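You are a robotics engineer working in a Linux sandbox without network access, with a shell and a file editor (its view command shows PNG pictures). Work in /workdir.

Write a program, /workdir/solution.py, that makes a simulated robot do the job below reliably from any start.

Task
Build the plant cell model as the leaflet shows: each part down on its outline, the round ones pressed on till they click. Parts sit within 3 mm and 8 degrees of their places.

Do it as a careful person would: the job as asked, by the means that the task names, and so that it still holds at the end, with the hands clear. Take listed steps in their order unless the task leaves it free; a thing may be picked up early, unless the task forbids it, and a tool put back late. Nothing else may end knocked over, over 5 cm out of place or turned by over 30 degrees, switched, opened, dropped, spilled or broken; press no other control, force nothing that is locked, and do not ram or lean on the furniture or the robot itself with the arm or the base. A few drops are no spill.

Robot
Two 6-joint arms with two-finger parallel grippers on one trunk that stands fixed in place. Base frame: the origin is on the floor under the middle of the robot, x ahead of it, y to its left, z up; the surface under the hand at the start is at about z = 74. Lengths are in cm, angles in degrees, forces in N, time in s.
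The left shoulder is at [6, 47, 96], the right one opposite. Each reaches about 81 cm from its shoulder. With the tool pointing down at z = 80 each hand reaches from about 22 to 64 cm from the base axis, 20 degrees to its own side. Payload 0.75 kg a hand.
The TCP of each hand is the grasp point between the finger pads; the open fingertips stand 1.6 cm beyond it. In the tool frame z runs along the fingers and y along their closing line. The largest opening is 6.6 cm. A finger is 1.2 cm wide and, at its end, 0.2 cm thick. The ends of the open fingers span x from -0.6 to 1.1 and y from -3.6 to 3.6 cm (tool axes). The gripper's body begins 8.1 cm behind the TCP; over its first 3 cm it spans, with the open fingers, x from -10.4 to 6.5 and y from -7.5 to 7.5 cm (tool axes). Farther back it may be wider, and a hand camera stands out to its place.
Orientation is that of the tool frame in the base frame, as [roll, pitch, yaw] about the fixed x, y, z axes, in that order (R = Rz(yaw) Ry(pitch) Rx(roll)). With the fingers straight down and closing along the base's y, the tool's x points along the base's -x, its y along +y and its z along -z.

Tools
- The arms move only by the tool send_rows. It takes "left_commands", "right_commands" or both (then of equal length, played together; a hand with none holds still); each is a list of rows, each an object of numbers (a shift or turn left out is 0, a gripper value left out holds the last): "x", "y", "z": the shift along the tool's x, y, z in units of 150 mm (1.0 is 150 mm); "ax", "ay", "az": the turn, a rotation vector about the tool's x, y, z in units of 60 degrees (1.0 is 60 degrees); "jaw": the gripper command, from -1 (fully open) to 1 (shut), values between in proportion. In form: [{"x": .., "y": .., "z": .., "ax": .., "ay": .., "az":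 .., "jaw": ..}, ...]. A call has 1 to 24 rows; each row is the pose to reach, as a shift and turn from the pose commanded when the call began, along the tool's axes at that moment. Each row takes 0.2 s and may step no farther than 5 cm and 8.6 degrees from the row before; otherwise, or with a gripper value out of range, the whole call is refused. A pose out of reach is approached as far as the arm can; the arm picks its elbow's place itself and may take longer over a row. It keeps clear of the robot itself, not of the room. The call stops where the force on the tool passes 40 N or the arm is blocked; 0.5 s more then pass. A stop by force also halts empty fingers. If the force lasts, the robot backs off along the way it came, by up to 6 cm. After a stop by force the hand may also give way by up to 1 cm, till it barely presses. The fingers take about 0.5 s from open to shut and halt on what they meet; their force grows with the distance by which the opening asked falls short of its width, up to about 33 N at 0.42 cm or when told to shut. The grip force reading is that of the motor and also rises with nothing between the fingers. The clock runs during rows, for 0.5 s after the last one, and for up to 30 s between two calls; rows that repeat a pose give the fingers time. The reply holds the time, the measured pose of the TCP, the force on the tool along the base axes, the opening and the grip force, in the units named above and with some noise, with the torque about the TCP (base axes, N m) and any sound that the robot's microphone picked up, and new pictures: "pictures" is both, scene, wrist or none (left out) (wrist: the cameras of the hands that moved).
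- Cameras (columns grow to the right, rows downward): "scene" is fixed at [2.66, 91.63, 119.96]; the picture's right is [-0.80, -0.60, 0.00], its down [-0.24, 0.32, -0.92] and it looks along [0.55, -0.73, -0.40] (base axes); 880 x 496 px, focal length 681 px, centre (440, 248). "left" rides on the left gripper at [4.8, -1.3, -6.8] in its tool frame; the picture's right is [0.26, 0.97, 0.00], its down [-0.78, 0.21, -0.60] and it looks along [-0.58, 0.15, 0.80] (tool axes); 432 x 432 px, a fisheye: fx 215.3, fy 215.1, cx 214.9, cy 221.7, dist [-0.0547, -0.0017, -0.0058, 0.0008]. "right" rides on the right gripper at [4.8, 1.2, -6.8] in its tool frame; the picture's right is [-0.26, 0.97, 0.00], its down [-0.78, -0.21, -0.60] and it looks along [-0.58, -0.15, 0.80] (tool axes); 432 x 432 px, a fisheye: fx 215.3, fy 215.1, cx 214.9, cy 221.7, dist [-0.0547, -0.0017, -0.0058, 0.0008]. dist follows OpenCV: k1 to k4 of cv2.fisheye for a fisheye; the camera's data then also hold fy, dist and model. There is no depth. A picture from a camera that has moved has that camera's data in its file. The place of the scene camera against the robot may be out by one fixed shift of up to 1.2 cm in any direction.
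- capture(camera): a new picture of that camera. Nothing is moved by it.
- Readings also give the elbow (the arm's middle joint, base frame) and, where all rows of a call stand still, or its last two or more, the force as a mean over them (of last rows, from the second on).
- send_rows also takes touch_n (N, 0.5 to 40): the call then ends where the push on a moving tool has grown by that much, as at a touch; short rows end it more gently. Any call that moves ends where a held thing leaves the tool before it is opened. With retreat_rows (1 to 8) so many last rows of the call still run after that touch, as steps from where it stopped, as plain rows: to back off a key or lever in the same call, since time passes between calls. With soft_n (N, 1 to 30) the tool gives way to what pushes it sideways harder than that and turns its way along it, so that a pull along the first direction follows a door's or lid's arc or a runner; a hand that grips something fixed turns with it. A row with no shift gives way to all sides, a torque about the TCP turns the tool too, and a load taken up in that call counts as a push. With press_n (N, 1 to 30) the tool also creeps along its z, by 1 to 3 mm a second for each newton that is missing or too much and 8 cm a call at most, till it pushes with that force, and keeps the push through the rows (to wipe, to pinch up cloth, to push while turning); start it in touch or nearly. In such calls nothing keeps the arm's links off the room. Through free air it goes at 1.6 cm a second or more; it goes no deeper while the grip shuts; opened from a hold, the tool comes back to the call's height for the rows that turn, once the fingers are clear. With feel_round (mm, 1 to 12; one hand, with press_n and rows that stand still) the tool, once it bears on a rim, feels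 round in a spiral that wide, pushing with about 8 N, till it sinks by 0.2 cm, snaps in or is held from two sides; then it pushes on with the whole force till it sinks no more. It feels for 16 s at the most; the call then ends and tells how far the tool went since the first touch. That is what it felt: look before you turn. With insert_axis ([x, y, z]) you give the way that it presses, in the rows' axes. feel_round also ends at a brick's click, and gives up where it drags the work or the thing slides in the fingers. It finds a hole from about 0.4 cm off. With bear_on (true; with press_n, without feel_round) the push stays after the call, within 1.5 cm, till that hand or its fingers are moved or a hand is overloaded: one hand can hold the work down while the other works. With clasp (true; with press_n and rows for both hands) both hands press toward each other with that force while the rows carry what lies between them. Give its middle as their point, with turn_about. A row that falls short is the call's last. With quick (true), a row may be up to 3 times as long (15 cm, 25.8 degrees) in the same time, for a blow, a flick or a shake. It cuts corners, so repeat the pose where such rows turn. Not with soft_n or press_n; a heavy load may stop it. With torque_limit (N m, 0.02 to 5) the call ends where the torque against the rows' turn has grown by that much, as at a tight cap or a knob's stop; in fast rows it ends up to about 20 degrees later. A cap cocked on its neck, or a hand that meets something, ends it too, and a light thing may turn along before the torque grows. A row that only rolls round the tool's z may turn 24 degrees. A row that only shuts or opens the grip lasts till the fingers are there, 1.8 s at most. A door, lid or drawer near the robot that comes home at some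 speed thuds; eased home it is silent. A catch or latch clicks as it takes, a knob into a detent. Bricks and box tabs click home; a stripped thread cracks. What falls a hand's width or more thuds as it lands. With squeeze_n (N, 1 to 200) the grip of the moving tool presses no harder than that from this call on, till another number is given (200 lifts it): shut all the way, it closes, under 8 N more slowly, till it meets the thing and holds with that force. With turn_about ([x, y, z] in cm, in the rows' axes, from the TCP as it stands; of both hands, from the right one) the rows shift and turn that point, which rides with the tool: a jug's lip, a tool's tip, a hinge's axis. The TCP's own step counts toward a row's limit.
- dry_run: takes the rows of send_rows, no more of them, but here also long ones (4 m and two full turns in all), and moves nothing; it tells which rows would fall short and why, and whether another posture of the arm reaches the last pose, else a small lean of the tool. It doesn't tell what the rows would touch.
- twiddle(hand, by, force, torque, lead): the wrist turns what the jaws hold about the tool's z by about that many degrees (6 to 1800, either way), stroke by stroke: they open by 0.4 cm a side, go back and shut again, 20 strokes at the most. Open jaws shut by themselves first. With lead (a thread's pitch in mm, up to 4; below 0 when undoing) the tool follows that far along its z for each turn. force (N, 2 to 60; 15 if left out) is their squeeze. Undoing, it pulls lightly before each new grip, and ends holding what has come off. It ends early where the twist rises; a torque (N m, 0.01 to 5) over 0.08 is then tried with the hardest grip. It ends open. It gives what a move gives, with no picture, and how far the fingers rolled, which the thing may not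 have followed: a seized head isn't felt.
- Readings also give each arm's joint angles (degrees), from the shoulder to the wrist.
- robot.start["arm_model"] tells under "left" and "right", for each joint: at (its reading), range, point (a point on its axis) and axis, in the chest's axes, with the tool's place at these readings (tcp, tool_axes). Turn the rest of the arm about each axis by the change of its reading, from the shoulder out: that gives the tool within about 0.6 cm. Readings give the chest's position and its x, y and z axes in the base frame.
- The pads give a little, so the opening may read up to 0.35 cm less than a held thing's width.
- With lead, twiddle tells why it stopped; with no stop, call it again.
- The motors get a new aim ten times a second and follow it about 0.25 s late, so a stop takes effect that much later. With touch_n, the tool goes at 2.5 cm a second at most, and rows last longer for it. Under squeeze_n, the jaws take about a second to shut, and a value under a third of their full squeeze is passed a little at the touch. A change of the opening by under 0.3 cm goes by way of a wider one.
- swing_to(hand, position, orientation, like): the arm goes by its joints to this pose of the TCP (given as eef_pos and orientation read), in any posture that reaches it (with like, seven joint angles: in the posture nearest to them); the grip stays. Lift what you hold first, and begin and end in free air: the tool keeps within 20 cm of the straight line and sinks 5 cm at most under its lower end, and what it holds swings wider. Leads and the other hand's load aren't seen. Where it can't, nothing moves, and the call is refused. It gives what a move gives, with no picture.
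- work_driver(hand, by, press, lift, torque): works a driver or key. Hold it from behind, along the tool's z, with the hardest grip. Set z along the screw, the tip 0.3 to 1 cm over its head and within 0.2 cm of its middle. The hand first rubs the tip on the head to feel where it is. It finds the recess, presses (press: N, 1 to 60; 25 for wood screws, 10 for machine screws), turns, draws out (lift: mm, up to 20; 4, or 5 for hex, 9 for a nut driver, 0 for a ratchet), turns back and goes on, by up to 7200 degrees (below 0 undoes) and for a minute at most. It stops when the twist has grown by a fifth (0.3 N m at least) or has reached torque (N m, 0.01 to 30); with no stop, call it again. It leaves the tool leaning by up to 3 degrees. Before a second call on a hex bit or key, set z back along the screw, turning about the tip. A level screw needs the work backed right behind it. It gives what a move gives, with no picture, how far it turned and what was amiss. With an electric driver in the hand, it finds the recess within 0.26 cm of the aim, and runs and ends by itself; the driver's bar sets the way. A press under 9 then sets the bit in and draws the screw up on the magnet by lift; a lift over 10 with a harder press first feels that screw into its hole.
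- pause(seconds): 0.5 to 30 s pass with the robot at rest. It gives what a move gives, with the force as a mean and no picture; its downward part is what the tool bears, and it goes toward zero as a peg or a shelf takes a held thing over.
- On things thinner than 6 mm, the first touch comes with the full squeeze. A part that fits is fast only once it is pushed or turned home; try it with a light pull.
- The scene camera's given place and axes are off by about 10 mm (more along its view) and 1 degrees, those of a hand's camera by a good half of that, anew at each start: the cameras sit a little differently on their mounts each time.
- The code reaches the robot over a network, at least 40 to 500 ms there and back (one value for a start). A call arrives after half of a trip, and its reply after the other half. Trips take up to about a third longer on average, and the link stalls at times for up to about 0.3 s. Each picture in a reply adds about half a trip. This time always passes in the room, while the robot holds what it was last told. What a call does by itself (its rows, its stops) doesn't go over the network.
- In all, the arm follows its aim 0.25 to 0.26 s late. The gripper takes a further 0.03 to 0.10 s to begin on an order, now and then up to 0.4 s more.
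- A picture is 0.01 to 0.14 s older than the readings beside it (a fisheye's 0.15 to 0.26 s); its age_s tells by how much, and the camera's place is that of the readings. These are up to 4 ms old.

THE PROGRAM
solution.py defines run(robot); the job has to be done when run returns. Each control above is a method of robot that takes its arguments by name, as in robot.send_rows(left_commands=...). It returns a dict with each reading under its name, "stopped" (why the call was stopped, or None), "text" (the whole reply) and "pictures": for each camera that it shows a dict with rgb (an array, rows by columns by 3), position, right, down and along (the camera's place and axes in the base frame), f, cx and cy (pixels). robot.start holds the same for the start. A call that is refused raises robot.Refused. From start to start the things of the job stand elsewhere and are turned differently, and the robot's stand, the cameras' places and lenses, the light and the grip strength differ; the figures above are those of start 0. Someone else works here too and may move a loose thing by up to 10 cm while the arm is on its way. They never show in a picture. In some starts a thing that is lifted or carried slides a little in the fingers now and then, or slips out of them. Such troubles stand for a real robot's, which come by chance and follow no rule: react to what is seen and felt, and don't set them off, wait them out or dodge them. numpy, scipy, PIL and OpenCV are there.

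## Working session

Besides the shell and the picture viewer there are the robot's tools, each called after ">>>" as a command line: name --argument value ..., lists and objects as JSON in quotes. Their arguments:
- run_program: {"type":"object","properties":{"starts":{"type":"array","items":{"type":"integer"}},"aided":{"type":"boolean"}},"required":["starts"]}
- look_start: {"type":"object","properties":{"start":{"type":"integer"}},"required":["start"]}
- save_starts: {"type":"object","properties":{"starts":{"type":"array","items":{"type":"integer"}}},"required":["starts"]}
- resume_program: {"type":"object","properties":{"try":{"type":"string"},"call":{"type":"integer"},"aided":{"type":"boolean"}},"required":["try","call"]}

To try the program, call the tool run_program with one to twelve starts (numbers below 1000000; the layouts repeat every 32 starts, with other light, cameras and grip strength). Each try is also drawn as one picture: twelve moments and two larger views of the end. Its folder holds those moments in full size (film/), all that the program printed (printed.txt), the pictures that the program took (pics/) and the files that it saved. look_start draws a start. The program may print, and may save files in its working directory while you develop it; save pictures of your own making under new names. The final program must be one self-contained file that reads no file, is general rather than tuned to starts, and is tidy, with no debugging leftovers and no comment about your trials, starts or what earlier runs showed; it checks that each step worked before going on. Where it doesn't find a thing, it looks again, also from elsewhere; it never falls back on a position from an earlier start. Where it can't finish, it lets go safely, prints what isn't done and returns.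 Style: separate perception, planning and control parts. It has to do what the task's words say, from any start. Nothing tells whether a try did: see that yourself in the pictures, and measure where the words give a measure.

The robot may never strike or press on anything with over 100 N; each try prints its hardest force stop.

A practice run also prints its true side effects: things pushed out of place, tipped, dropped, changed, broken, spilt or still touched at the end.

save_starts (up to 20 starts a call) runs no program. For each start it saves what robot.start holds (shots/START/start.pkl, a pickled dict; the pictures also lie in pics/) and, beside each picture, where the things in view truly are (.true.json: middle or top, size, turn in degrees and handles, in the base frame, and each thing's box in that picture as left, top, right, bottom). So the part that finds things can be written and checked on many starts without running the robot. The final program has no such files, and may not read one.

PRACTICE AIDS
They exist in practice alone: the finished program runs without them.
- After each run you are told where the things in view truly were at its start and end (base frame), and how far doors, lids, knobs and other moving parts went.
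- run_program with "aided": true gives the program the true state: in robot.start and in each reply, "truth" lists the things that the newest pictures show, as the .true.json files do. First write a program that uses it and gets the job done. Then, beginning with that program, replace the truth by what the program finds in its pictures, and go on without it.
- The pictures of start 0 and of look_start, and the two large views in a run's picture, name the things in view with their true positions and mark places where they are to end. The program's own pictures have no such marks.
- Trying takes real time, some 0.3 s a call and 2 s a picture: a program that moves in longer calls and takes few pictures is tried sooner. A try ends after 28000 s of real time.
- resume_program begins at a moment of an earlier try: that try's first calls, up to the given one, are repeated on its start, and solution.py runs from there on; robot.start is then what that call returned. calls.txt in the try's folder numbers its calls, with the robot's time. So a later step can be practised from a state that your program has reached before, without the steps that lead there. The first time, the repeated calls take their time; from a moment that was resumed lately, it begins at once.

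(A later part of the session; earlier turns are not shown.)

```bash
cd /workdir && ls && wc -l src/*.py && cat mk.sh
```

```text
dev
final.py
l.sh
mk.sh
pics
runs
shots
solution.py
src
start0
v
    20 src/00_head.py
   103 src/10_kit.py
   137 src/20_geom.py
   231 src/30_view.py
   136 src/32_base.py
   109 src/34_part.py
   205 src/36_find.py
    76 src/38_terrain.py
    80 src/40_bench.py
   141 src/50_kin.py
   350 src/60_plan.py
   219 src/70_arm.py
   189 src/80_skills.py
   301 src/85_handling.py
   131 src/90_main.py
  2428 total
#!/bin/bash
cd /workdir; for f in src/*.py; do python3 -c "import sys;print(open('$f').read().strip()+'\n\n')"; done | python3 -c "import sys;print(sys.stdin.read().strip())" > final.py
if [ "$1" = final ]; then cp final.py solution.py; else cat final.py dev/trace.py $1 > solution.py; fi
python3 -c "exec(open('solution.py').read())" && wc -l solution.py
```

```bash
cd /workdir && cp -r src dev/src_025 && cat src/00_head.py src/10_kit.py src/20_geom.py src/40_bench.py
```

```text
"""Builds the plant cell model in the leaflet's order, by sight of the two hand cameras.

The arms are first calibrated on the cell base and the table is mapped. The base is drawn nearer if its slots are hard
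to reach. Each part is then taken, lined up over its outline, lowered onto its rib or pressed onto its peg, and checked.

Lengths are in cm, angles in degrees, forces in N. Poses are 4 x 4 matrices, in the robot's base frame unless said
otherwise; "the base" is the cell base, and a part's frame lies in its foot.
"""
import itertools
from copy import copy
from dataclasses import dataclass, field, replace
from functools import cached_property

import cv2
import numpy as np
from scipy.ndimage import gaussian_filter1d
from scipy.optimize import linear_sum_assignment
from scipy.spatial.transform import Rotation


# ======================================================================
# The kit, as the leaflet shows it
# ======================================================================

@dataclass(frozen=True)
class Kind:
    """A kind of part, with the height of its dome or the border and step of the plate on its top.

    Ink is the colour of its printed outline. Its tint (redness and blueness against wood) runs from deep to pale with
    the glare on it; bloom is how much wider it looks in pictures than it is.
    """
    name: str
    length: float
    width: float
    height: float
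    ink: tuple
    deep: tuple
    pale: tuple
    brightness: tuple = (-1.6, 1.0)
    dome: float = 0.0
    plate: tuple = ()
    bloom: float = 0.997

    @property
    def round(self):
        return self.length == self.width

    @property
    def tint(self):
        return np.r_[np.add(self.deep, self.pale) / 2, 0.12 * sum(self.brightness) * (self.dome > 0)]

    @property
    def grip_heights(self):
        """How far above the part's foot the fingertips may stay, each with its cost; the usual one comes first."""
        if self.dome:
            return (0.38, 0), (0.58, 1.0)
        return ((0.8, 0), (1.35, 0.7)) if self.plate else ((0.62, 0), (1.2, 2.5))

    @property
    def grip_height(self):
        return self.grip_heights[0][0]

    @property
    def power(self):
        """The exponent of the superellipse that is its outline."""
        return 2.0 if self.round else 2.55


STARCH = Kind("starch grain", 2.2, 2.2, 2.04, dome=1.05, bloom=1.012,
              ink=(225, 222, 195), deep=(-0.1, 0.15), pale=(-0.17, 0.28), brightness=(-0.4, 1.0))
VESICLE = Kind("vesicle", 1.6, 1.6, 1.84, dome=0.73, bloom=0.99,
               ink=(175, 55, 40), deep=(0.82, 0.12), pale=(0.64, -0.06))
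YELLOW = Kind("yellow reticulum", 4.4, 1.9, 1.73, ink=(220, 185, 55), deep=(0.06, -1.1), pale=(-0.02, -0.28))
TEAL = Kind("teal reticulum", 5.7, 2.2, 1.79, ink=(45, 120, 110), deep=(-0.85, 0.26), pale=(-0.52, 0.27))
GOLGI = Kind("golgi body", 4.7, 2.7, 1.8, ink=(210, 115, 130), deep=(0.33, 0.43), pale=(0.13, 0.44))
MITO = Kind("mitochondrion", 3.3, 1.7, 1.72, ink=(215, 125, 45), deep=(0.42, -0.62), pale=(0.07, 0.04))
CHLORO = Kind("chloroplast", 4.0, 2.1, 1.72, ink=(70, 135, 50), deep=(-0.8, -0.45), pale=(-0.48, 0.04))
NUCLEUS = Kind("nucleus", 5.0, 5.0, 2.2, plate=(0.47, 0.3), ink=(110, 65, 125), deep=(0.12, 0.75), pale=(-0.04, 0.57))
NUCLEOLUS = Kind("nucleolus", 1.8, 1.8, 1.76, dome=0.82, bloom=0.975,
                 ink=(30, 25, 35), deep=(0.02, 0.16), pale=(-0.05, 0.37), brightness=(-2.5, -0.6))
VACUOLE = Kind("vacuole", 9.6, 5.2, 2.57, plate=(0.46, 0.15),
               ink=(85, 140, 180), deep=(-0.62, 0.56), pale=(-0.42, 0.45))
KINDS = (STARCH, VESICLE, YELLOW, TEAL, GOLGI, MITO, CHLORO, NUCLEUS, NUCLEOLUS, VACUOLE)


@dataclass(frozen=True)
class Slot:
    """A part's place in the frame of the cell base's floor."""
    step: int
    kind: Kind
    x: float
    y: float
    yaw: float = 0.0
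    z: float = 0.0

    @property
    def pose(self):
        return level_frame(self.x, self.y, self.z, self.yaw)


SLOTS = (
    Slot(2, STARCH, -3.6, 3.6), Slot(2, VESICLE, -3.4, -4.2), Slot(2, VESICLE, 11.0, -5.5),
    Slot(3, YELLOW, -6.6, -7.7), Slot(3, TEAL, -8.8, -3.6, -8),
    Slot(4, GOLGI, 0.8, -6.6, 10),
    Slot(5, MITO, -10.0, 7.2, 30), Slot(5, MITO, 1.8, 6.4, 20), Slot(5, MITO, 7.2, -6.8, -12),
    Slot(6, CHLORO, -4.2, 7.5, 8), Slot(6, CHLORO, 7.8, 6.6, -15), Slot(6, CHLORO, 11.3, 0.0, 90),
    Slot(7, NUCLEUS, -8.6, 1.8),
    Slot(8, NUCLEOLUS, -8.6, 1.8, z=NUCLEUS.height),
    Slot(9, VACUOLE, 3.2, 0.0),
)

BASE_HALF = (15.0, 11.0)
BASE_CORNER = 3.05
RIM_WIDTH = 0.91
RIM_HEIGHT = 0.59
FLOOR_HEIGHT = 2.0
FLOOR_COLOUR = np.array([212.0, 210.0, 145.0])
TABLE_Z = 74.0
FLOOR_Z = TABLE_Z + FLOOR_HEIGHT
WIDEST_GAP = 6.6
GRIP_POINT = np.array([0.3, 0.0, 1.0])


# ======================================================================
# Geometry
# ======================================================================

def turn(vector):
    """Rotation matrix of a rotation vector in degrees."""
    return cv2.Rodrigues(np.radians(np.asarray(vector, float)))[0]


def turn_of(matrix):
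    """Rotation vector, in degrees, of a rotation matrix."""
    return Rotation.from_matrix(matrix[:3, :3]).as_rotvec(degrees=True)


def frame(place=(0, 0, 0), axes=np.eye(3)):
    """A pose as a 4 x 4 matrix, or a stack of them."""
    pose = np.zeros(np.broadcast_shapes(np.shape(place)[:-1], np.shape(axes)[:-2]) + (4, 4))
    pose[..., :3, :3], pose[..., :3, 3], pose[..., 3, 3] = axes, place, 1
    return pose


def level_axes(yaw):
    c, s = np.cos(np.radians(yaw)), np.sin(np.radians(yaw))
    return np.stack([c, -s, 0 * c, s, c, 0 * c, 0 * c, 0 * c, 1 + 0 * c], -1).reshape(np.shape(yaw) + (3, 3))


def level_frame(x, y, z, yaw):
    return frame((x, y, z), level_axes(yaw))


def levelled(pose, z):
    return level_frame(*pose[:2, 3], z, yaw_of(pose))


def twist(step):
    """Pose of six numbers: a shift and a rotation vector."""
    return frame(step[:3], turn(step[3:]))


def twist_of(pose):
    return np.r_[pose[:3, 3], turn_of(pose)]


def inverse(pose):
    axes = np.swapaxes(pose[..., :3, :3], -1, -2)
    return frame(-(axes @ pose[..., :3, 3:])[..., 0], axes)


def carry(pose, points):
    return np.asarray(points, float) @ pose[:3, :3].T + pose[:3, 3]


def shifted(pose, shift):
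    return frame(pose[..., :3, 3] + shift, pose[..., :3, :3])


def raised(pose, height):
    return shifted(pose, (0, 0, height))


def apart(first, second):
    """The distance between two poses, seen from above."""
    return np.linalg.norm(first[..., :2, 3] - second[..., :2, 3], axis=-1)


def unit(vectors):
    return vectors / (np.linalg.norm(vectors, axis=-1, keepdims=True) + 1e-12)


def wrap(angle, period=360.0):
    return (angle + period / 2) % period - period / 2


def bearing(vector):
    return np.degrees(np.arctan2(vector[1], vector[0]))


def yaw_of(pose):
    return bearing(pose[:2, 0])


def lean_of(pose):
    return np.degrees(np.arccos(np.clip(pose[..., 2, 2], -1, 1)))


def heading_vector(heading):
    return level_axes(heading)[..., 0]


def tool_axes(heading, tilt=0.0):
    """Fingers down, camera looking toward heading; a tilt points the fingers that way too."""
    c, s = np.cos(np.radians(tilt)), np.sin(np.radians(tilt))
    tilted = np.stack([-c, 0 * c, s, 0 * c, 1 + 0 * c, 0 * c, -s, 0 * c, -c], -1)
    return level_axes(heading) @ tilted.reshape(np.shape(tilt) + (3, 3))


def heading_of(tool):
    return np.degrees(np.arctan2(-tool[..., 0, 1], tool[..., 1, 1]))


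def tilt_of(tool):
    return 180 - lean_of(tool)


def oval(half_length, half_width, power, count):
    """Evenly spaced points and unit tangents of a superellipse, counter-clockwise."""
    angle = np.linspace(0, 2 * np.pi, 720, endpoint=False)
    c, s = np.cos(angle), np.sin(angle)
    radius = (abs(c) ** power + abs(s) ** power) ** (-1 / power)
    points = np.c_[half_length * radius * c, half_width * radius * s, 0 * c]
    along = np.r_[0, np.cumsum(np.linalg.norm(np.diff(points, axis=0), axis=1))]
    index = np.searchsorted(along, np.linspace(0, along[-1], count, endpoint=False))
    return points[index], unit(points[(index + 1) % 720] - points[index - 1])


def octagon(half_length, half_width, corner):
    a, b, c = half_length, half_width, corner
    return np.array([[a, b - c], [a - c, b], [c - a, b], [-a, b - c],
                     [-a, c - b], [c - a, -b], [a - c, -b], [a, c - b]])


def lattice(reach, step, axes):
    """Shifts on a grid spanned by the given axes."""
    steps = np.arange(-round(reach / step), round(reach / step) + 1) * step
    return np.stack(np.meshgrid(*[steps] * len(axes)), -1).reshape(-1, len(axes)) @ np.asarray(axes, float)


def base_corners(base):
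    return carry(base, np.c_[octagon(*BASE_HALF, BASE_CORNER), np.zeros(8)])


def off_base(base, points):
    """How far outside the cell base's edge each point is, seen from above; below 0 within it."""
    x, y = np.moveaxis(abs(carry(inverse(base), points)[..., :2]) - BASE_HALF, -1, 0)
    return np.maximum(np.maximum(x, y), (x + y + BASE_CORNER) / np.sqrt(2))


# ======================================================================
# Perception: what is known of the table
# ======================================================================

@dataclass
class Bench:
    """The cell base, the slots that hold their parts, the sightings of loose parts, and those that didn't last."""
    base: np.ndarray
    terrain: Terrain = None
    parts: list = field(default_factory=list)
    placed: list = field(default_factory=list)
    vanished: list = field(default_factory=list)

    @property
    def open_slots(self):
        return [slot for slot in SLOTS if slot not in self.placed]

    @property
    def round_slots_filled(self):
        return [slot for slot in SLOTS if slot.kind.round and slot in self.placed]

    @property
    def placed_parts(self):
        return [Part(slot.kind, self.base @ slot.pose) for slot in self.placed]

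    def ground(self, point):
        """The height at which a part would stand at that point."""
        if off_base(self.base, point) < 0:
            return FLOOR_Z + max((part.kind.height for part in self.placed_parts if part.bears(point)), default=0)
        if self.terrain is None:
            return TABLE_Z + Terrain.TRAY_FLOOR / 2
        return min(self.terrain.at(self.terrain.heights, point), TABLE_Z + Terrain.TRAY_FLOOR)

    def wanted(self, kind):
        return sum(slot.kind == kind for slot in self.open_slots)

    def loose(self, kind):
        """The surest sightings of a kind, as many as the model still needs."""
        sightings = [part for part in self.parts if part.kind == kind]
        return sorted(sightings, key=lambda part: -part.sureness)[:self.wanted(kind)]

    def sure(self, kind):
        return [part for part in self.loose(kind) if part.sureness > 0.5]

    @property
    def loose_parts(self):
        return [part for kind in KINDS for part in self.loose(kind)]

    def reopen(self, slot):
        """Counts a slot's part as loose again, and returns it."""
        self.placed.remove(slot)
        self.parts.append(Part(slot.kind, self.base @ slot.pose))
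        return self.parts[-1]

    def update(self, view, kinds=KINDS, aim=None):
        """Takes in what a view shows of the loose parts, and doubts those that it should show and doesn't."""
        kinds = [kind for kind in kinds if self.wanted(kind)]
        missed = [part for part in self.parts if part is aim or (part.kind in kinds and shows(view, part))]
        for seen in PartFinder(view, self.ground).find(kinds, missed):
            if seen.among(self.placed_parts, 1):
                continue
            part = seen.among(self.parts, 2)
            if not part:
                seen.failed_grips = (seen.among(self.vanished, 2) or seen).failed_grips
                self.parts.append(seen)
                continue
            if seen.sureness > part.sureness - 0.25 or part in missed:
                part.move_to(seen.pose)
            part.sureness = min(max(part.sureness, seen.sureness) + 0.15 * min(part.sureness, seen.sureness), 1)
            missed = [other for other in missed if other is not part]
        for part in missed:
            part.sureness *= 0.5
        self.vanished += [part for part in missed if part.sureness < 0.3]
        self.parts = [part for part in distinct(self.parts) if part.sureness >= 0.3]

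    def confirm(self, part, view):
        """Whether a view that is aimed at a part shows it about where it was."""
        part.sureness = min(part.sureness, 0.55)
        self.update(view, [part.kind], aim=part)
        return part in self.parts
```

```bash
cd /workdir && cat src/34_part.py src/36_find.py src/38_terrain.py
```

```text
# ======================================================================
# Perception: the parts
# ======================================================================

class Shape:
    """A part's convex body, with its foot in the plane z = 0, and its outline in pictures."""

    RING = 48
    BEVEL = (0.12, 0.12)

    def __init__(self, kind):
        self.kind = kind
        a, b, top = kind.bloom * kind.length / 2, kind.bloom * kind.width / 2, kind.height
        if kind.dome:
            slope = np.radians(np.arange(0, 90, 9))
            levels = [(0, 0), *zip(a * (1 - np.cos(slope)), top - kind.dome * (1 - np.sin(slope)))]
        else:
            border, step = kind.plate or self.BEVEL
            levels = [(0, 0), (0, top - step), (border, top)]
        rings = [oval(a - inset, b - inset, kind.power, self.RING) for inset, _ in levels]
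        self.cloud = np.vstack([ring + (0, 0, z) for (ring, _), (_, z) in zip(rings, levels)])
        self.shoulder, self.shoulder_tangents = self.cloud[self.RING:2 * self.RING], rings[1][1]
        self.plate, self.plate_tangents = self.cloud[-self.RING::2], rings[-1][1][::2]

    def outline(self, pose, count=64):
        """Points and tangents of the silhouette, for a pose in the camera."""
        seen = carry(pose, self.cloud)
        ahead = unit(seen.mean(0))
        across = unit(np.cross(ahead, (0, 1, 0.01)))
        flat = np.c_[seen @ across, seen @ np.cross(ahead, across)] / np.maximum(seen @ ahead, 0.1)[:, None]
        hull = cv2.convexHull(flat.astype(np.float32), returnPoints=False)[:, 0]
        hull = np.r_[hull, hull[0]]
        along = np.r_[0, np.cumsum(np.linalg.norm(np.diff(flat[hull], axis=0), axis=1))]
        marks = np.linspace(0, along[-1], count, endpoint=False)
        points = np.stack([np.interp(marks, along, column) for column in self.cloud[hull].T], 1)
        return points, unit(np.roll(points, -1, 0) - np.roll(points, 1, 0))

    def crease(self, pose):
        """The stretch of a flat top's edge that lies inside the silhouette."""
        sight = unit(inverse(pose)[:3, 3] - self.shoulder)
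        facing = (sight * np.cross(self.shoulder_tangents, (0, 0, 1))).sum(1) > 0.2
        use = facing & (sight[:, 2] > 0.2) & (self.kind.dome == 0)
        return self.shoulder[use], self.shoulder_tangents[use]

    def edges(self, pose, count=64):
        """The silhouette, the crease, and the edge of the pale plate that some parts have on top."""
        use = (unit(inverse(pose)[:3, 3] - self.plate)[:, 2] > 0.3) & bool(self.kind.plate)
        pieces = self.outline(pose, count), self.crease(pose), (self.plate[use], self.plate_tangents[use])
        return [np.vstack(column) for column in zip(*pieces)]

    def measure(self, view, pose, reach, above=-1.0):
        """The visible edges above a height on the part, sought within a reach in pixels."""
        points, tangents = self.edges(pose)
        pixels, normals = edge_normals(view.lens, pose, points, tangents)
        use = view.is_clear(pixels) | (view.lens.in_field(pixels) & view.before_fingers(pixels, carry(pose, points)))
        use &= points[:, 2] > above
        points, pixels, normals = points[use], pixels[use], normals[use]
        if not use.any():
            return Edges(points, normals, pixels, np.zeros(0))
        offsets = np.arange(-reach - 3, reach + 3.1, 0.5)
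        steepness = np.linalg.norm(gaussian_filter1d(profiles(view.rgb, pixels, normals, offsets), 1.5, 1, 1), axis=2)
        match = view.edginess(pixels + offsets[:, None, None] * normals, normals).T
        merit = np.sqrt(steepness) * np.maximum(match, 0) * np.exp(-0.3 * np.square(offsets / reach))
        index = merit[:, 6:-6].argmax(1) + 6
        found = pixels + (offsets[0] + 0.5 * peak_near(steepness, index))[:, None] * normals
        return Edges(points, normals, found, np.clip(match[np.arange(len(index)), index], 0, 1) ** 2)

    def search(self, view, poses, shifts, above=-1.0):
        """Of all the poses in the camera, each with all the shifts, the one whose edges and colour match best."""
        colouring = view.colouring(self.kind)
        best, best_score = poses[0], -np.inf
        for pose in poses:
            points, tangents = self.edges(pose, 36)
            weights = np.where(points[:, 2] > 0.5, 1.0, 0.5 * (points[:, 2] > above))
            pixels = view.lens.pixels(carry(pose, points) + shifts[:, None])
            match = view.edginess(pixels, edge_normals(view.lens, pose, points, tangents)[1])
            ring = pixels[:, :36]
            spokes = ring - ring.mean(1, keepdims=True)
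            filling = sample(colouring, ring - 0.25 * spokes) - sample(colouring, ring + 0.25 * spokes)
            clear = view.is_clear(pixels)
            scores = np.where(clear, match, 0.3) @ weights / weights.sum() + 0.5 * (filling * clear[:, :36]).mean(1)
            wall = self.crease(pose)[0][::2] * (1, 1, 0) + (0, 0, self.shoulder[0, 2] / 2)
            if len(wall):
                wall = view.lens.pixels(carry(pose, wall) + shifts[:, None])
                scores += 0.4 * np.where(view.is_clear(wall), sample(colouring, wall) - 0.7, 0).mean(1)
            if scores.max() > best_score:
                best, best_score = shifted(pose, shifts[scores.argmax()]), scores.max()
        return best, best_score

    def fit(self, view, guess, spread, above=-1.0):
        """Refines a pose in the camera that is good to a few pixels, held to the guess within a spread."""
        pose = guess
        for reach in (3.5, 2.5, 1.5, 1.5):
            edges = self.measure(view, pose, reach, above)
            pose, hits = fit_edges(view.lens, pose, edges, reach / 2.2, guess, spread)
        clear = view.is_clear(edges.found)
        return Fit(pose, int((hits & clear).sum()), max(clear.sum(), 20))

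    def tints(self, view, pose):
        """The tints at points spread within the silhouette."""
        pixels = view.lens.pixels(carry(pose, self.outline(pose, 24)[0]))
        middle = pixels.mean(0)
        within = middle + (pixels - middle) * np.array([0.25, 0.5, 0.65, 0.8])[:, None, None]
        return sample(view.tint, within)[view.is_clear(within)]


SHAPES = {kind: Shape(kind) for kind in KINDS}


@dataclass(eq=False)
class Part:
    """A loose part, with the pose of its foot in the room and how sure that sighting is."""
    kind: Kind
    pose: np.ndarray
    sureness: float = 1.0
    failed_grips: list = field(default_factory=list)

    @property
    def middle(self):
        return carry(self.pose, (0, 0, self.kind.height / 2))

    @property
    def body(self):
        return carry(self.pose, SHAPES[self.kind].cloud)

    def among(self, parts, reach):
        """The last of some parts that is of this one's kind and within reach of it, or None."""
        near = [part for part in parts if part.kind == self.kind and apart(part.pose, self.pose) < reach]
        return near[-1] if near else None

    def bears(self, point):
        """Whether something at that point would stand on the part's plate."""
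        x, y, _ = carry(inverse(self.pose), point)
        return bool(self.kind.plate) and np.hypot(x / self.kind.length, y / self.kind.width) < 0.45

    def move_to(self, pose):
        """Takes a newly seen pose, the way round that is nearest to the old one."""
        twist_round = wrap(yaw_of(inverse(self.pose) @ pose))
        back = twist_round if self.kind.round else twist_round - wrap(twist_round, 180)
        self.pose = pose @ frame(axes=level_axes(-back))
        if lean_of(self.pose) < 3:
            self.pose = levelled(self.pose, self.pose[2, 3])

    def footprint(self, margin=0.0):
        """Points whose convex hull, seen from above, is the part grown by a margin."""
        body = self.body
        return body + margin * unit((body - self.middle) * (1, 1, 0))


def tint_miss(kind, tints):
    """How far tints are from those that a kind of part shows."""
    span = np.subtract(kind.deep, kind.pale)
    rest = tints[..., :2] - kind.pale
    rest = rest - np.clip(rest @ span / (span @ span), 0, 1)[..., None] * span
    shade = tints[..., 2] - np.clip(tints[..., 2], *kind.brightness)
    return np.sqrt(np.square(rest).sum(-1) + np.square(0.4 * shade)) / max(np.linalg.norm(kind.tint[:2]) / 0.4, 1)


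def is_wood(tints):
    """Wood keeps its hue in shade and glare, which only deepen or pale it."""
    paleness = tints[..., 1]
    return ((abs(tints[..., 0] + 0.4 * paleness) < 0.085) & (paleness > -0.25) & (paleness < 0.17)
            & (tints[..., 2] > -1.0))


def is_floor(tints):
    return (np.linalg.norm(tints[..., :2] - View.FLOOR_TINT[:2], axis=-1) < 0.13) & (tints[..., 2] > -1.0)


class PartFinder:
    """Finds the loose parts in one view: spots of their colour first, then their outline round each spot."""

    SCALE = 3.0
    BEAM_EDGE = 19.0

    def __init__(self, view, ground):
        self.view, self.base, self.ground = view, view.base, ground
        eye = view.pose[:3, 3]
        self.grid = level_grid(eye, max(1.45 * (eye[2] - TABLE_Z), 20), TABLE_Z + 1.5, self.SCALE)
        on_base = off_base(self.base, self.grid) < 0
        self.grid[on_base, 2] += FLOOR_HEIGHT
        self.tint, self.seen = view.from_above(view.tint, self.grid)
        self.seen &= self.grid[..., 0] > self.BEAM_EDGE

    def _blurred(self, radius):
        weight = self.seen.astype(np.float32)
        total, count = (cv2.GaussianBlur(image, (0, 0), radius * self.SCALE)
                        for image in (self.tint * weight[..., None], weight))
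        return total / np.maximum(count, 1e-3)[..., None]

    def spots(self, kind, most=8):
        inner, outer = self._blurred(0.22 * kind.width), self._blurred(0.7 * kind.width + 0.5)
        contrast = ((inner - outer) @ unit(kind.tint) * (tint_miss(kind, inner) < 0.17) * self.seen).astype(np.float32)
        size = 2 * int(kind.length * self.SCALE / 2) + 1
        peaks = contrast >= np.maximum(cv2.dilate(contrast, np.ones((size, size))), 0.12 * np.linalg.norm(kind.tint))
        return self.grid[peaks][np.argsort(-contrast[peaks])[:most]]

    def _surround(self, view, shape, pose):
        """The share of bare ground round an outline."""
        pixels = view.lens.pixels(carry(pose, shape.outline(pose, 24)[0]))
        per_cm = view.lens.focal[0] / np.linalg.norm(pose[:3, 3])
        ring = pixels + unit(pixels - pixels.mean(0)) * per_cm * np.array([0.6, 1.0])[:, None, None]
        tints = sample(view.tint, ring)[view.is_clear(ring)]
        near_base = off_base(self.base, (view.pose @ pose)[:3, 3]) < 1
        return (is_wood(tints) | (is_floor(tints) & near_base)).sum() / max(len(tints), 12)

    def examine(self, kind, spot):
        """The part of that kind that fits round a spot, or None."""
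        view, shape = self.view.toward(spot), SHAPES[kind]
        foot = np.r_[(spot + 0.7 * unit(spot - view.pose[:3, 3]))[:2], self.ground(spot)]
        poses = inverse(view.pose) @ frame(foot, level_axes(np.arange(0, 1 if kind.round else 180, 12)))
        step = max(0.17, 2 * np.linalg.norm(poses[0, :3, 3]) / view.lens.focal[0])
        rough, score = shape.search(view, poses, lattice(1.3 + 0.1 * kind.length, step, view.pose[:2, :3]))
        if score < 0.3:
            return None
        fit = shape.fit(view, rough, (0.6, 0.6, 0.35, 0.3, 0.3, 8))
        tints = shape.tints(view, fit.pose)
        if len(tints) < 40:
            return None
        misses = {other: tint_miss(other, tints.mean(0)) for other in KINDS}
        colour = np.exp(-np.square(misses[kind] / 0.15)) * (misses[kind] < min(misses.values()) + 0.04)
        near = np.interp(np.linalg.norm(fit.pose[:3, 3]), (14, 17), (0.85, 0))
        alone = np.interp(self._surround(view, shape, fit.pose), (0.3, 0.75), (near, 1))
        return Part(kind, view.pose @ fit.pose, fit.support * colour * alone)

    def find(self, kinds, expected):
        """The parts of some kinds that the view shows, also looked for where some are expected."""
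        spots = [(kind, spot) for kind in kinds for spot in self.spots(kind)]
        spots += [(part.kind, part.middle) for part in expected
                  if all(kind != part.kind or np.linalg.norm((spot - part.middle)[:2]) > 1 for kind, spot in spots)]
        parts = [self.examine(kind, spot) for kind, spot in spots]
        return distinct([part for part in parts if part and part.sureness >= 0.3])


def shows(view, part):
    """Whether a part would be in plain sight."""
    near = apart(part.pose, view.pose) < 1.2 * (view.pose[2, 3] - TABLE_Z)
    return near and view.toward(part.middle).is_clear(view.pixels(part.body[::8])).mean() > 0.85


def distinct(parts):
    """The surest of the sightings at each place."""
    kept = []
    for part in sorted(parts, key=lambda part: -part.sureness):
        if all(np.linalg.norm((part.middle - other.middle)[:2]) > 0.5 * (part.kind.width + other.kind.width)
               for other in kept):
            kept.append(part)
    return kept


def slid_in_sight(pose, camera, height):
    """A pose moved to another height along the line in which a camera sees it."""
    sight = raised(pose, 1)[:3, 3] - camera[:3, 3]
    return shifted(pose, sight * (height - pose[2, 3]) / sight[2])


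def drawn_to_height(pose, camera, height):
    """A sighting moved part of the way to a height, along the line of sight, in which it is least sure."""
    sight = unit(raised(pose, 1)[:3, 3] - camera[:3, 3])
    return shifted(pose, sight * sight[2] * np.clip(height - pose[2, 3], -0.35, 0.35) / (sight[2] ** 2 + 0.6))


def standing_level(seen, mapped):
    """The likeliest level for a part to stand on, from its height as seen and the map's."""
    levels = np.array([TABLE_Z, TABLE_Z + Terrain.TRAY_FLOOR, max(mapped, TABLE_Z + Terrain.TRAY_FLOOR)])
    return levels[abs(levels - 0.6 * seen - 0.4 * mapped).argmin()]


def refit_standing(view, kind, guess, ground, reach, yaws=(0,)):
    """The pose in the room, and the support, of a part that stands within reach of a guess, at about a height."""
    view, shape, into_camera = view.toward(guess[:3, 3]), SHAPES[kind], inverse(view.pose)
    shifts, results = lattice(reach, 0.12, guess[:3, :2].T @ view.pose[:3, :3]), []
    for rise in (-0.25, 0, 0.25, 0.5):
        seen = into_camera @ slid_in_sight(guess, view.pose, ground + rise)
        turned = seen @ frame(axes=level_axes((0,) if kind.round else yaws))
        for near in (shifts, shifts[np.linalg.norm(shifts, axis=1) < 0.3]):
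            rough, score = shape.search(view, turned, near)
            fit = shape.fit(view, rough, (0.4, 0.4, 0.15, 0.3, 0.3, 6))
            pose = view.pose @ fit.pose
            surprise = 0.4 * (pose[2, 3] - ground - 0.1) ** 2 + 0.1 * apart(pose, view.pose @ seen) ** 2
            results.append((fit.support + 0.3 * score - surprise, pose, fit.support))
    return max(results, key=lambda result: result[0])[1:]


def refit_held(view, kind, held):
    """The pose in the tool, and the support, of a held part that may have slid, swung or turned square in the grip."""
    shape, from_tool, pivot = SHAPES[kind], inverse(view.fingers.mount), frame(GRIP_POINT)
    above, skew = -1.0 if kind.dome else 0.5, 0 if kind.round else wrap(heading_of(inverse(held)), 90)

    def moved(step):
        return pivot @ twist(step) @ inverse(pivot) @ held

    def play(shift, swing, roll):
        steps = np.diag([shift, 0.03 + 0.003 * abs(skew), shift, roll, swing, 0])[:5]
        return np.array([twist_of(inverse(held) @ moved(step)) for step in steps]
                        + [(0, 0, 0, 0, 0, roll + 0.2 + 0.2 * abs(skew))])

    fit = shape.fit(view, from_tool @ held, play(0.07, 0.6, 0.3), above)
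    for swings, enough in (((0, -5, 5, -10, 10), 0.76), ((-16, 16, -22, 22, -28, 28, -34, 34), 0.83)):
        if fit.support < 0.75:
            swung = [from_tool @ moved((0, 0, 0, 0, swing, 0)) @ frame(axes=level_axes(yaw))
                     for swing in swings for yaw in np.linspace(0, skew, int(abs(skew) / 4) + 1)]
            rough, _ = shape.search(view, swung, lattice(1.0, 0.1, from_tool[:3, [0, 2]].T), above)
            slid = shape.fit(view, rough, play(0.2, 2, 1.5), above)
            fit = slid if slid.support > max(fit.support + 0.15, enough) else fit
    return view.fingers.mount @ fit.pose, fit.support


def seat_support(view, kind, seat):
    """From 0 to 1: how plainly a view shows a part right at a pose in the room."""
    shape = SHAPES[kind]
    fit = shape.fit(view, inverse(view.pose) @ seat, (0.05, 0.05, 0.03, 0.2, 0.2, 1), above=0.6)
    tints = shape.tints(view, fit.pose)
    return fit.support * (is_floor(tints).sum() < 0.5 * len(tints) or kind is STARCH)
# ======================================================================
# Perception: the table
# ======================================================================

class Terrain:
    """A map of the table from above, without the kit: its heights, and where a part could be set down."""

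    SCALE = 4.0
    CORNER = np.array([10.0, -80.0])
    SIZE = (85, 160)
    TRAY_HALF = np.array([12.5, 10.5, 0.0])
    TRAY_FLOOR, TRAY_RIM, TRAY_RIM_WIDTH = 0.6, 1.0, 0.8
    CLUTTER_SLOPE = 2.5

    def __init__(self, views, parts):
        x, y = (corner + np.arange(size * self.SCALE) / self.SCALE for corner, size in zip(self.CORNER, self.SIZE))
        self.points = np.stack(np.broadcast_arrays(x[:, None], y[None], TABLE_Z + 0.7), -1)
        seen, wood, paleness = np.sum([self._survey(view) for view in views], axis=0, dtype=np.float32)
        loose, spanned = np.zeros((2, *seen.shape), np.float32)
        for part in parts:
            self.paint(loose, part.footprint(1.2), 1)
        self.paint(spanned, np.vstack([base_corners(views[-1].base)] + [part.footprint(3.0) for part in parts]), 1)
        beside_base = np.min([off_base(view.base, self.points) for view in views], axis=0)
        clutter = np.uint8((wood < 0.4 * seen) & (loose == 0) & (beside_base > 1.5))
        for operation, size in ((cv2.MORPH_OPEN, 5), (cv2.MORPH_CLOSE, 13)):
            clutter = cv2.morphologyEx(clutter, operation, np.ones((size, size)))
        self.heights = TABLE_Z + self.CLUTTER_SLOPE * self.depth_within(clutter)
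        self.level = (spanned > 0) & (seen > 0) & (clutter == 0)
        paleness = np.where((wood > 0) & (clutter == 0) & (beside_base > 0), paleness / np.maximum(wood, 1), -0.05)
        for tray in self._trays(np.float32(paleness), 1 - loose, spanned):
            outside = self._off_tray(tray, self.points)
            rim = (outside < 0) & (outside > -self.TRAY_RIM_WIDTH)
            self.heights[outside < 0] = TABLE_Z + np.where(rim, self.TRAY_RIM, self.TRAY_FLOOR)[outside < 0]
            self.level &= ~rim

    def _survey(self, view):
        """Which cells a view shows, which of them are wood, and how pale that wood is."""
        eye = view.pose[:3, 3]
        tint, seen = view.from_above(view.tint, self.points)
        seen &= np.linalg.norm(self.points[..., :2] - eye[:2], axis=-1) < 1.5 * (eye[2] - TABLE_Z)
        seen = cv2.erode(np.uint8(seen), np.ones((5, 5))) > 0
        tint = cv2.GaussianBlur(tint, (0, 0), 1.0)
        wood = seen & is_wood(tint)
        return seen, wood, wood * np.clip(tint @ (-1, 1, 0.15), -0.12, 0.15)

    def _off_tray(self, tray, points):
        return (abs(carry(inverse(tray), points)) - self.TRAY_HALF)[..., :2].max(-1)

    def _trays(self, paleness, valid, area):
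        """The poses of the wooden trays, which are paler than the table, with their middles in an area."""
        patch = level_grid((0, 0), 18, 0, self.SCALE).transpose(1, 0, 2)
        yaws, contrasts = np.arange(-90, 90, 5), []
        for yaw in yaws:
            outside = self._off_tray(level_frame(0, 0, 0, yaw), patch)
            inner, outer = (cv2.filter2D(paleness * valid, -1, band) / (cv2.filter2D(valid, -1, band) + 1)
                            for band in (np.float32(abs(outside - half) < abs(half)) for half in (-1.5, 0.6)))
            contrasts.append((inner - outer) * area)
        contrasts, trays = np.array(contrasts), []
        while contrasts.max() > 0.07:
            index, row, column = np.unravel_index(contrasts.argmax(), contrasts.shape)
            trays.append(level_frame(*self.points[row, column], yaws[index]))
            contrasts[:, np.linalg.norm(self.points - trays[-1][:3, 3], axis=-1) < 26] = 0
        return trays

    def depth_within(self, mask):
        return cv2.distanceTransform(np.uint8(mask), cv2.DIST_L2, 5) / self.SCALE

    def paint(self, image, points, value):
        """Raises a map to a value within the convex hull of points."""
        cells = np.round((points[:, 1::-1] - self.CORNER[::-1]) * self.SCALE * 16).astype(np.int32)
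        layer = cv2.fillConvexPoly(np.zeros_like(image), cv2.convexHull(cells), float(value), shift=4)
        np.maximum(image, layer, out=image)

    def at(self, image, points):
        cells = np.round((points[..., :2] - self.CORNER) * self.SCALE).astype(int)
        return image[np.clip(cells[..., 0], 0, image.shape[0] - 1), np.clip(cells[..., 1], 0, image.shape[1] - 1)]
```

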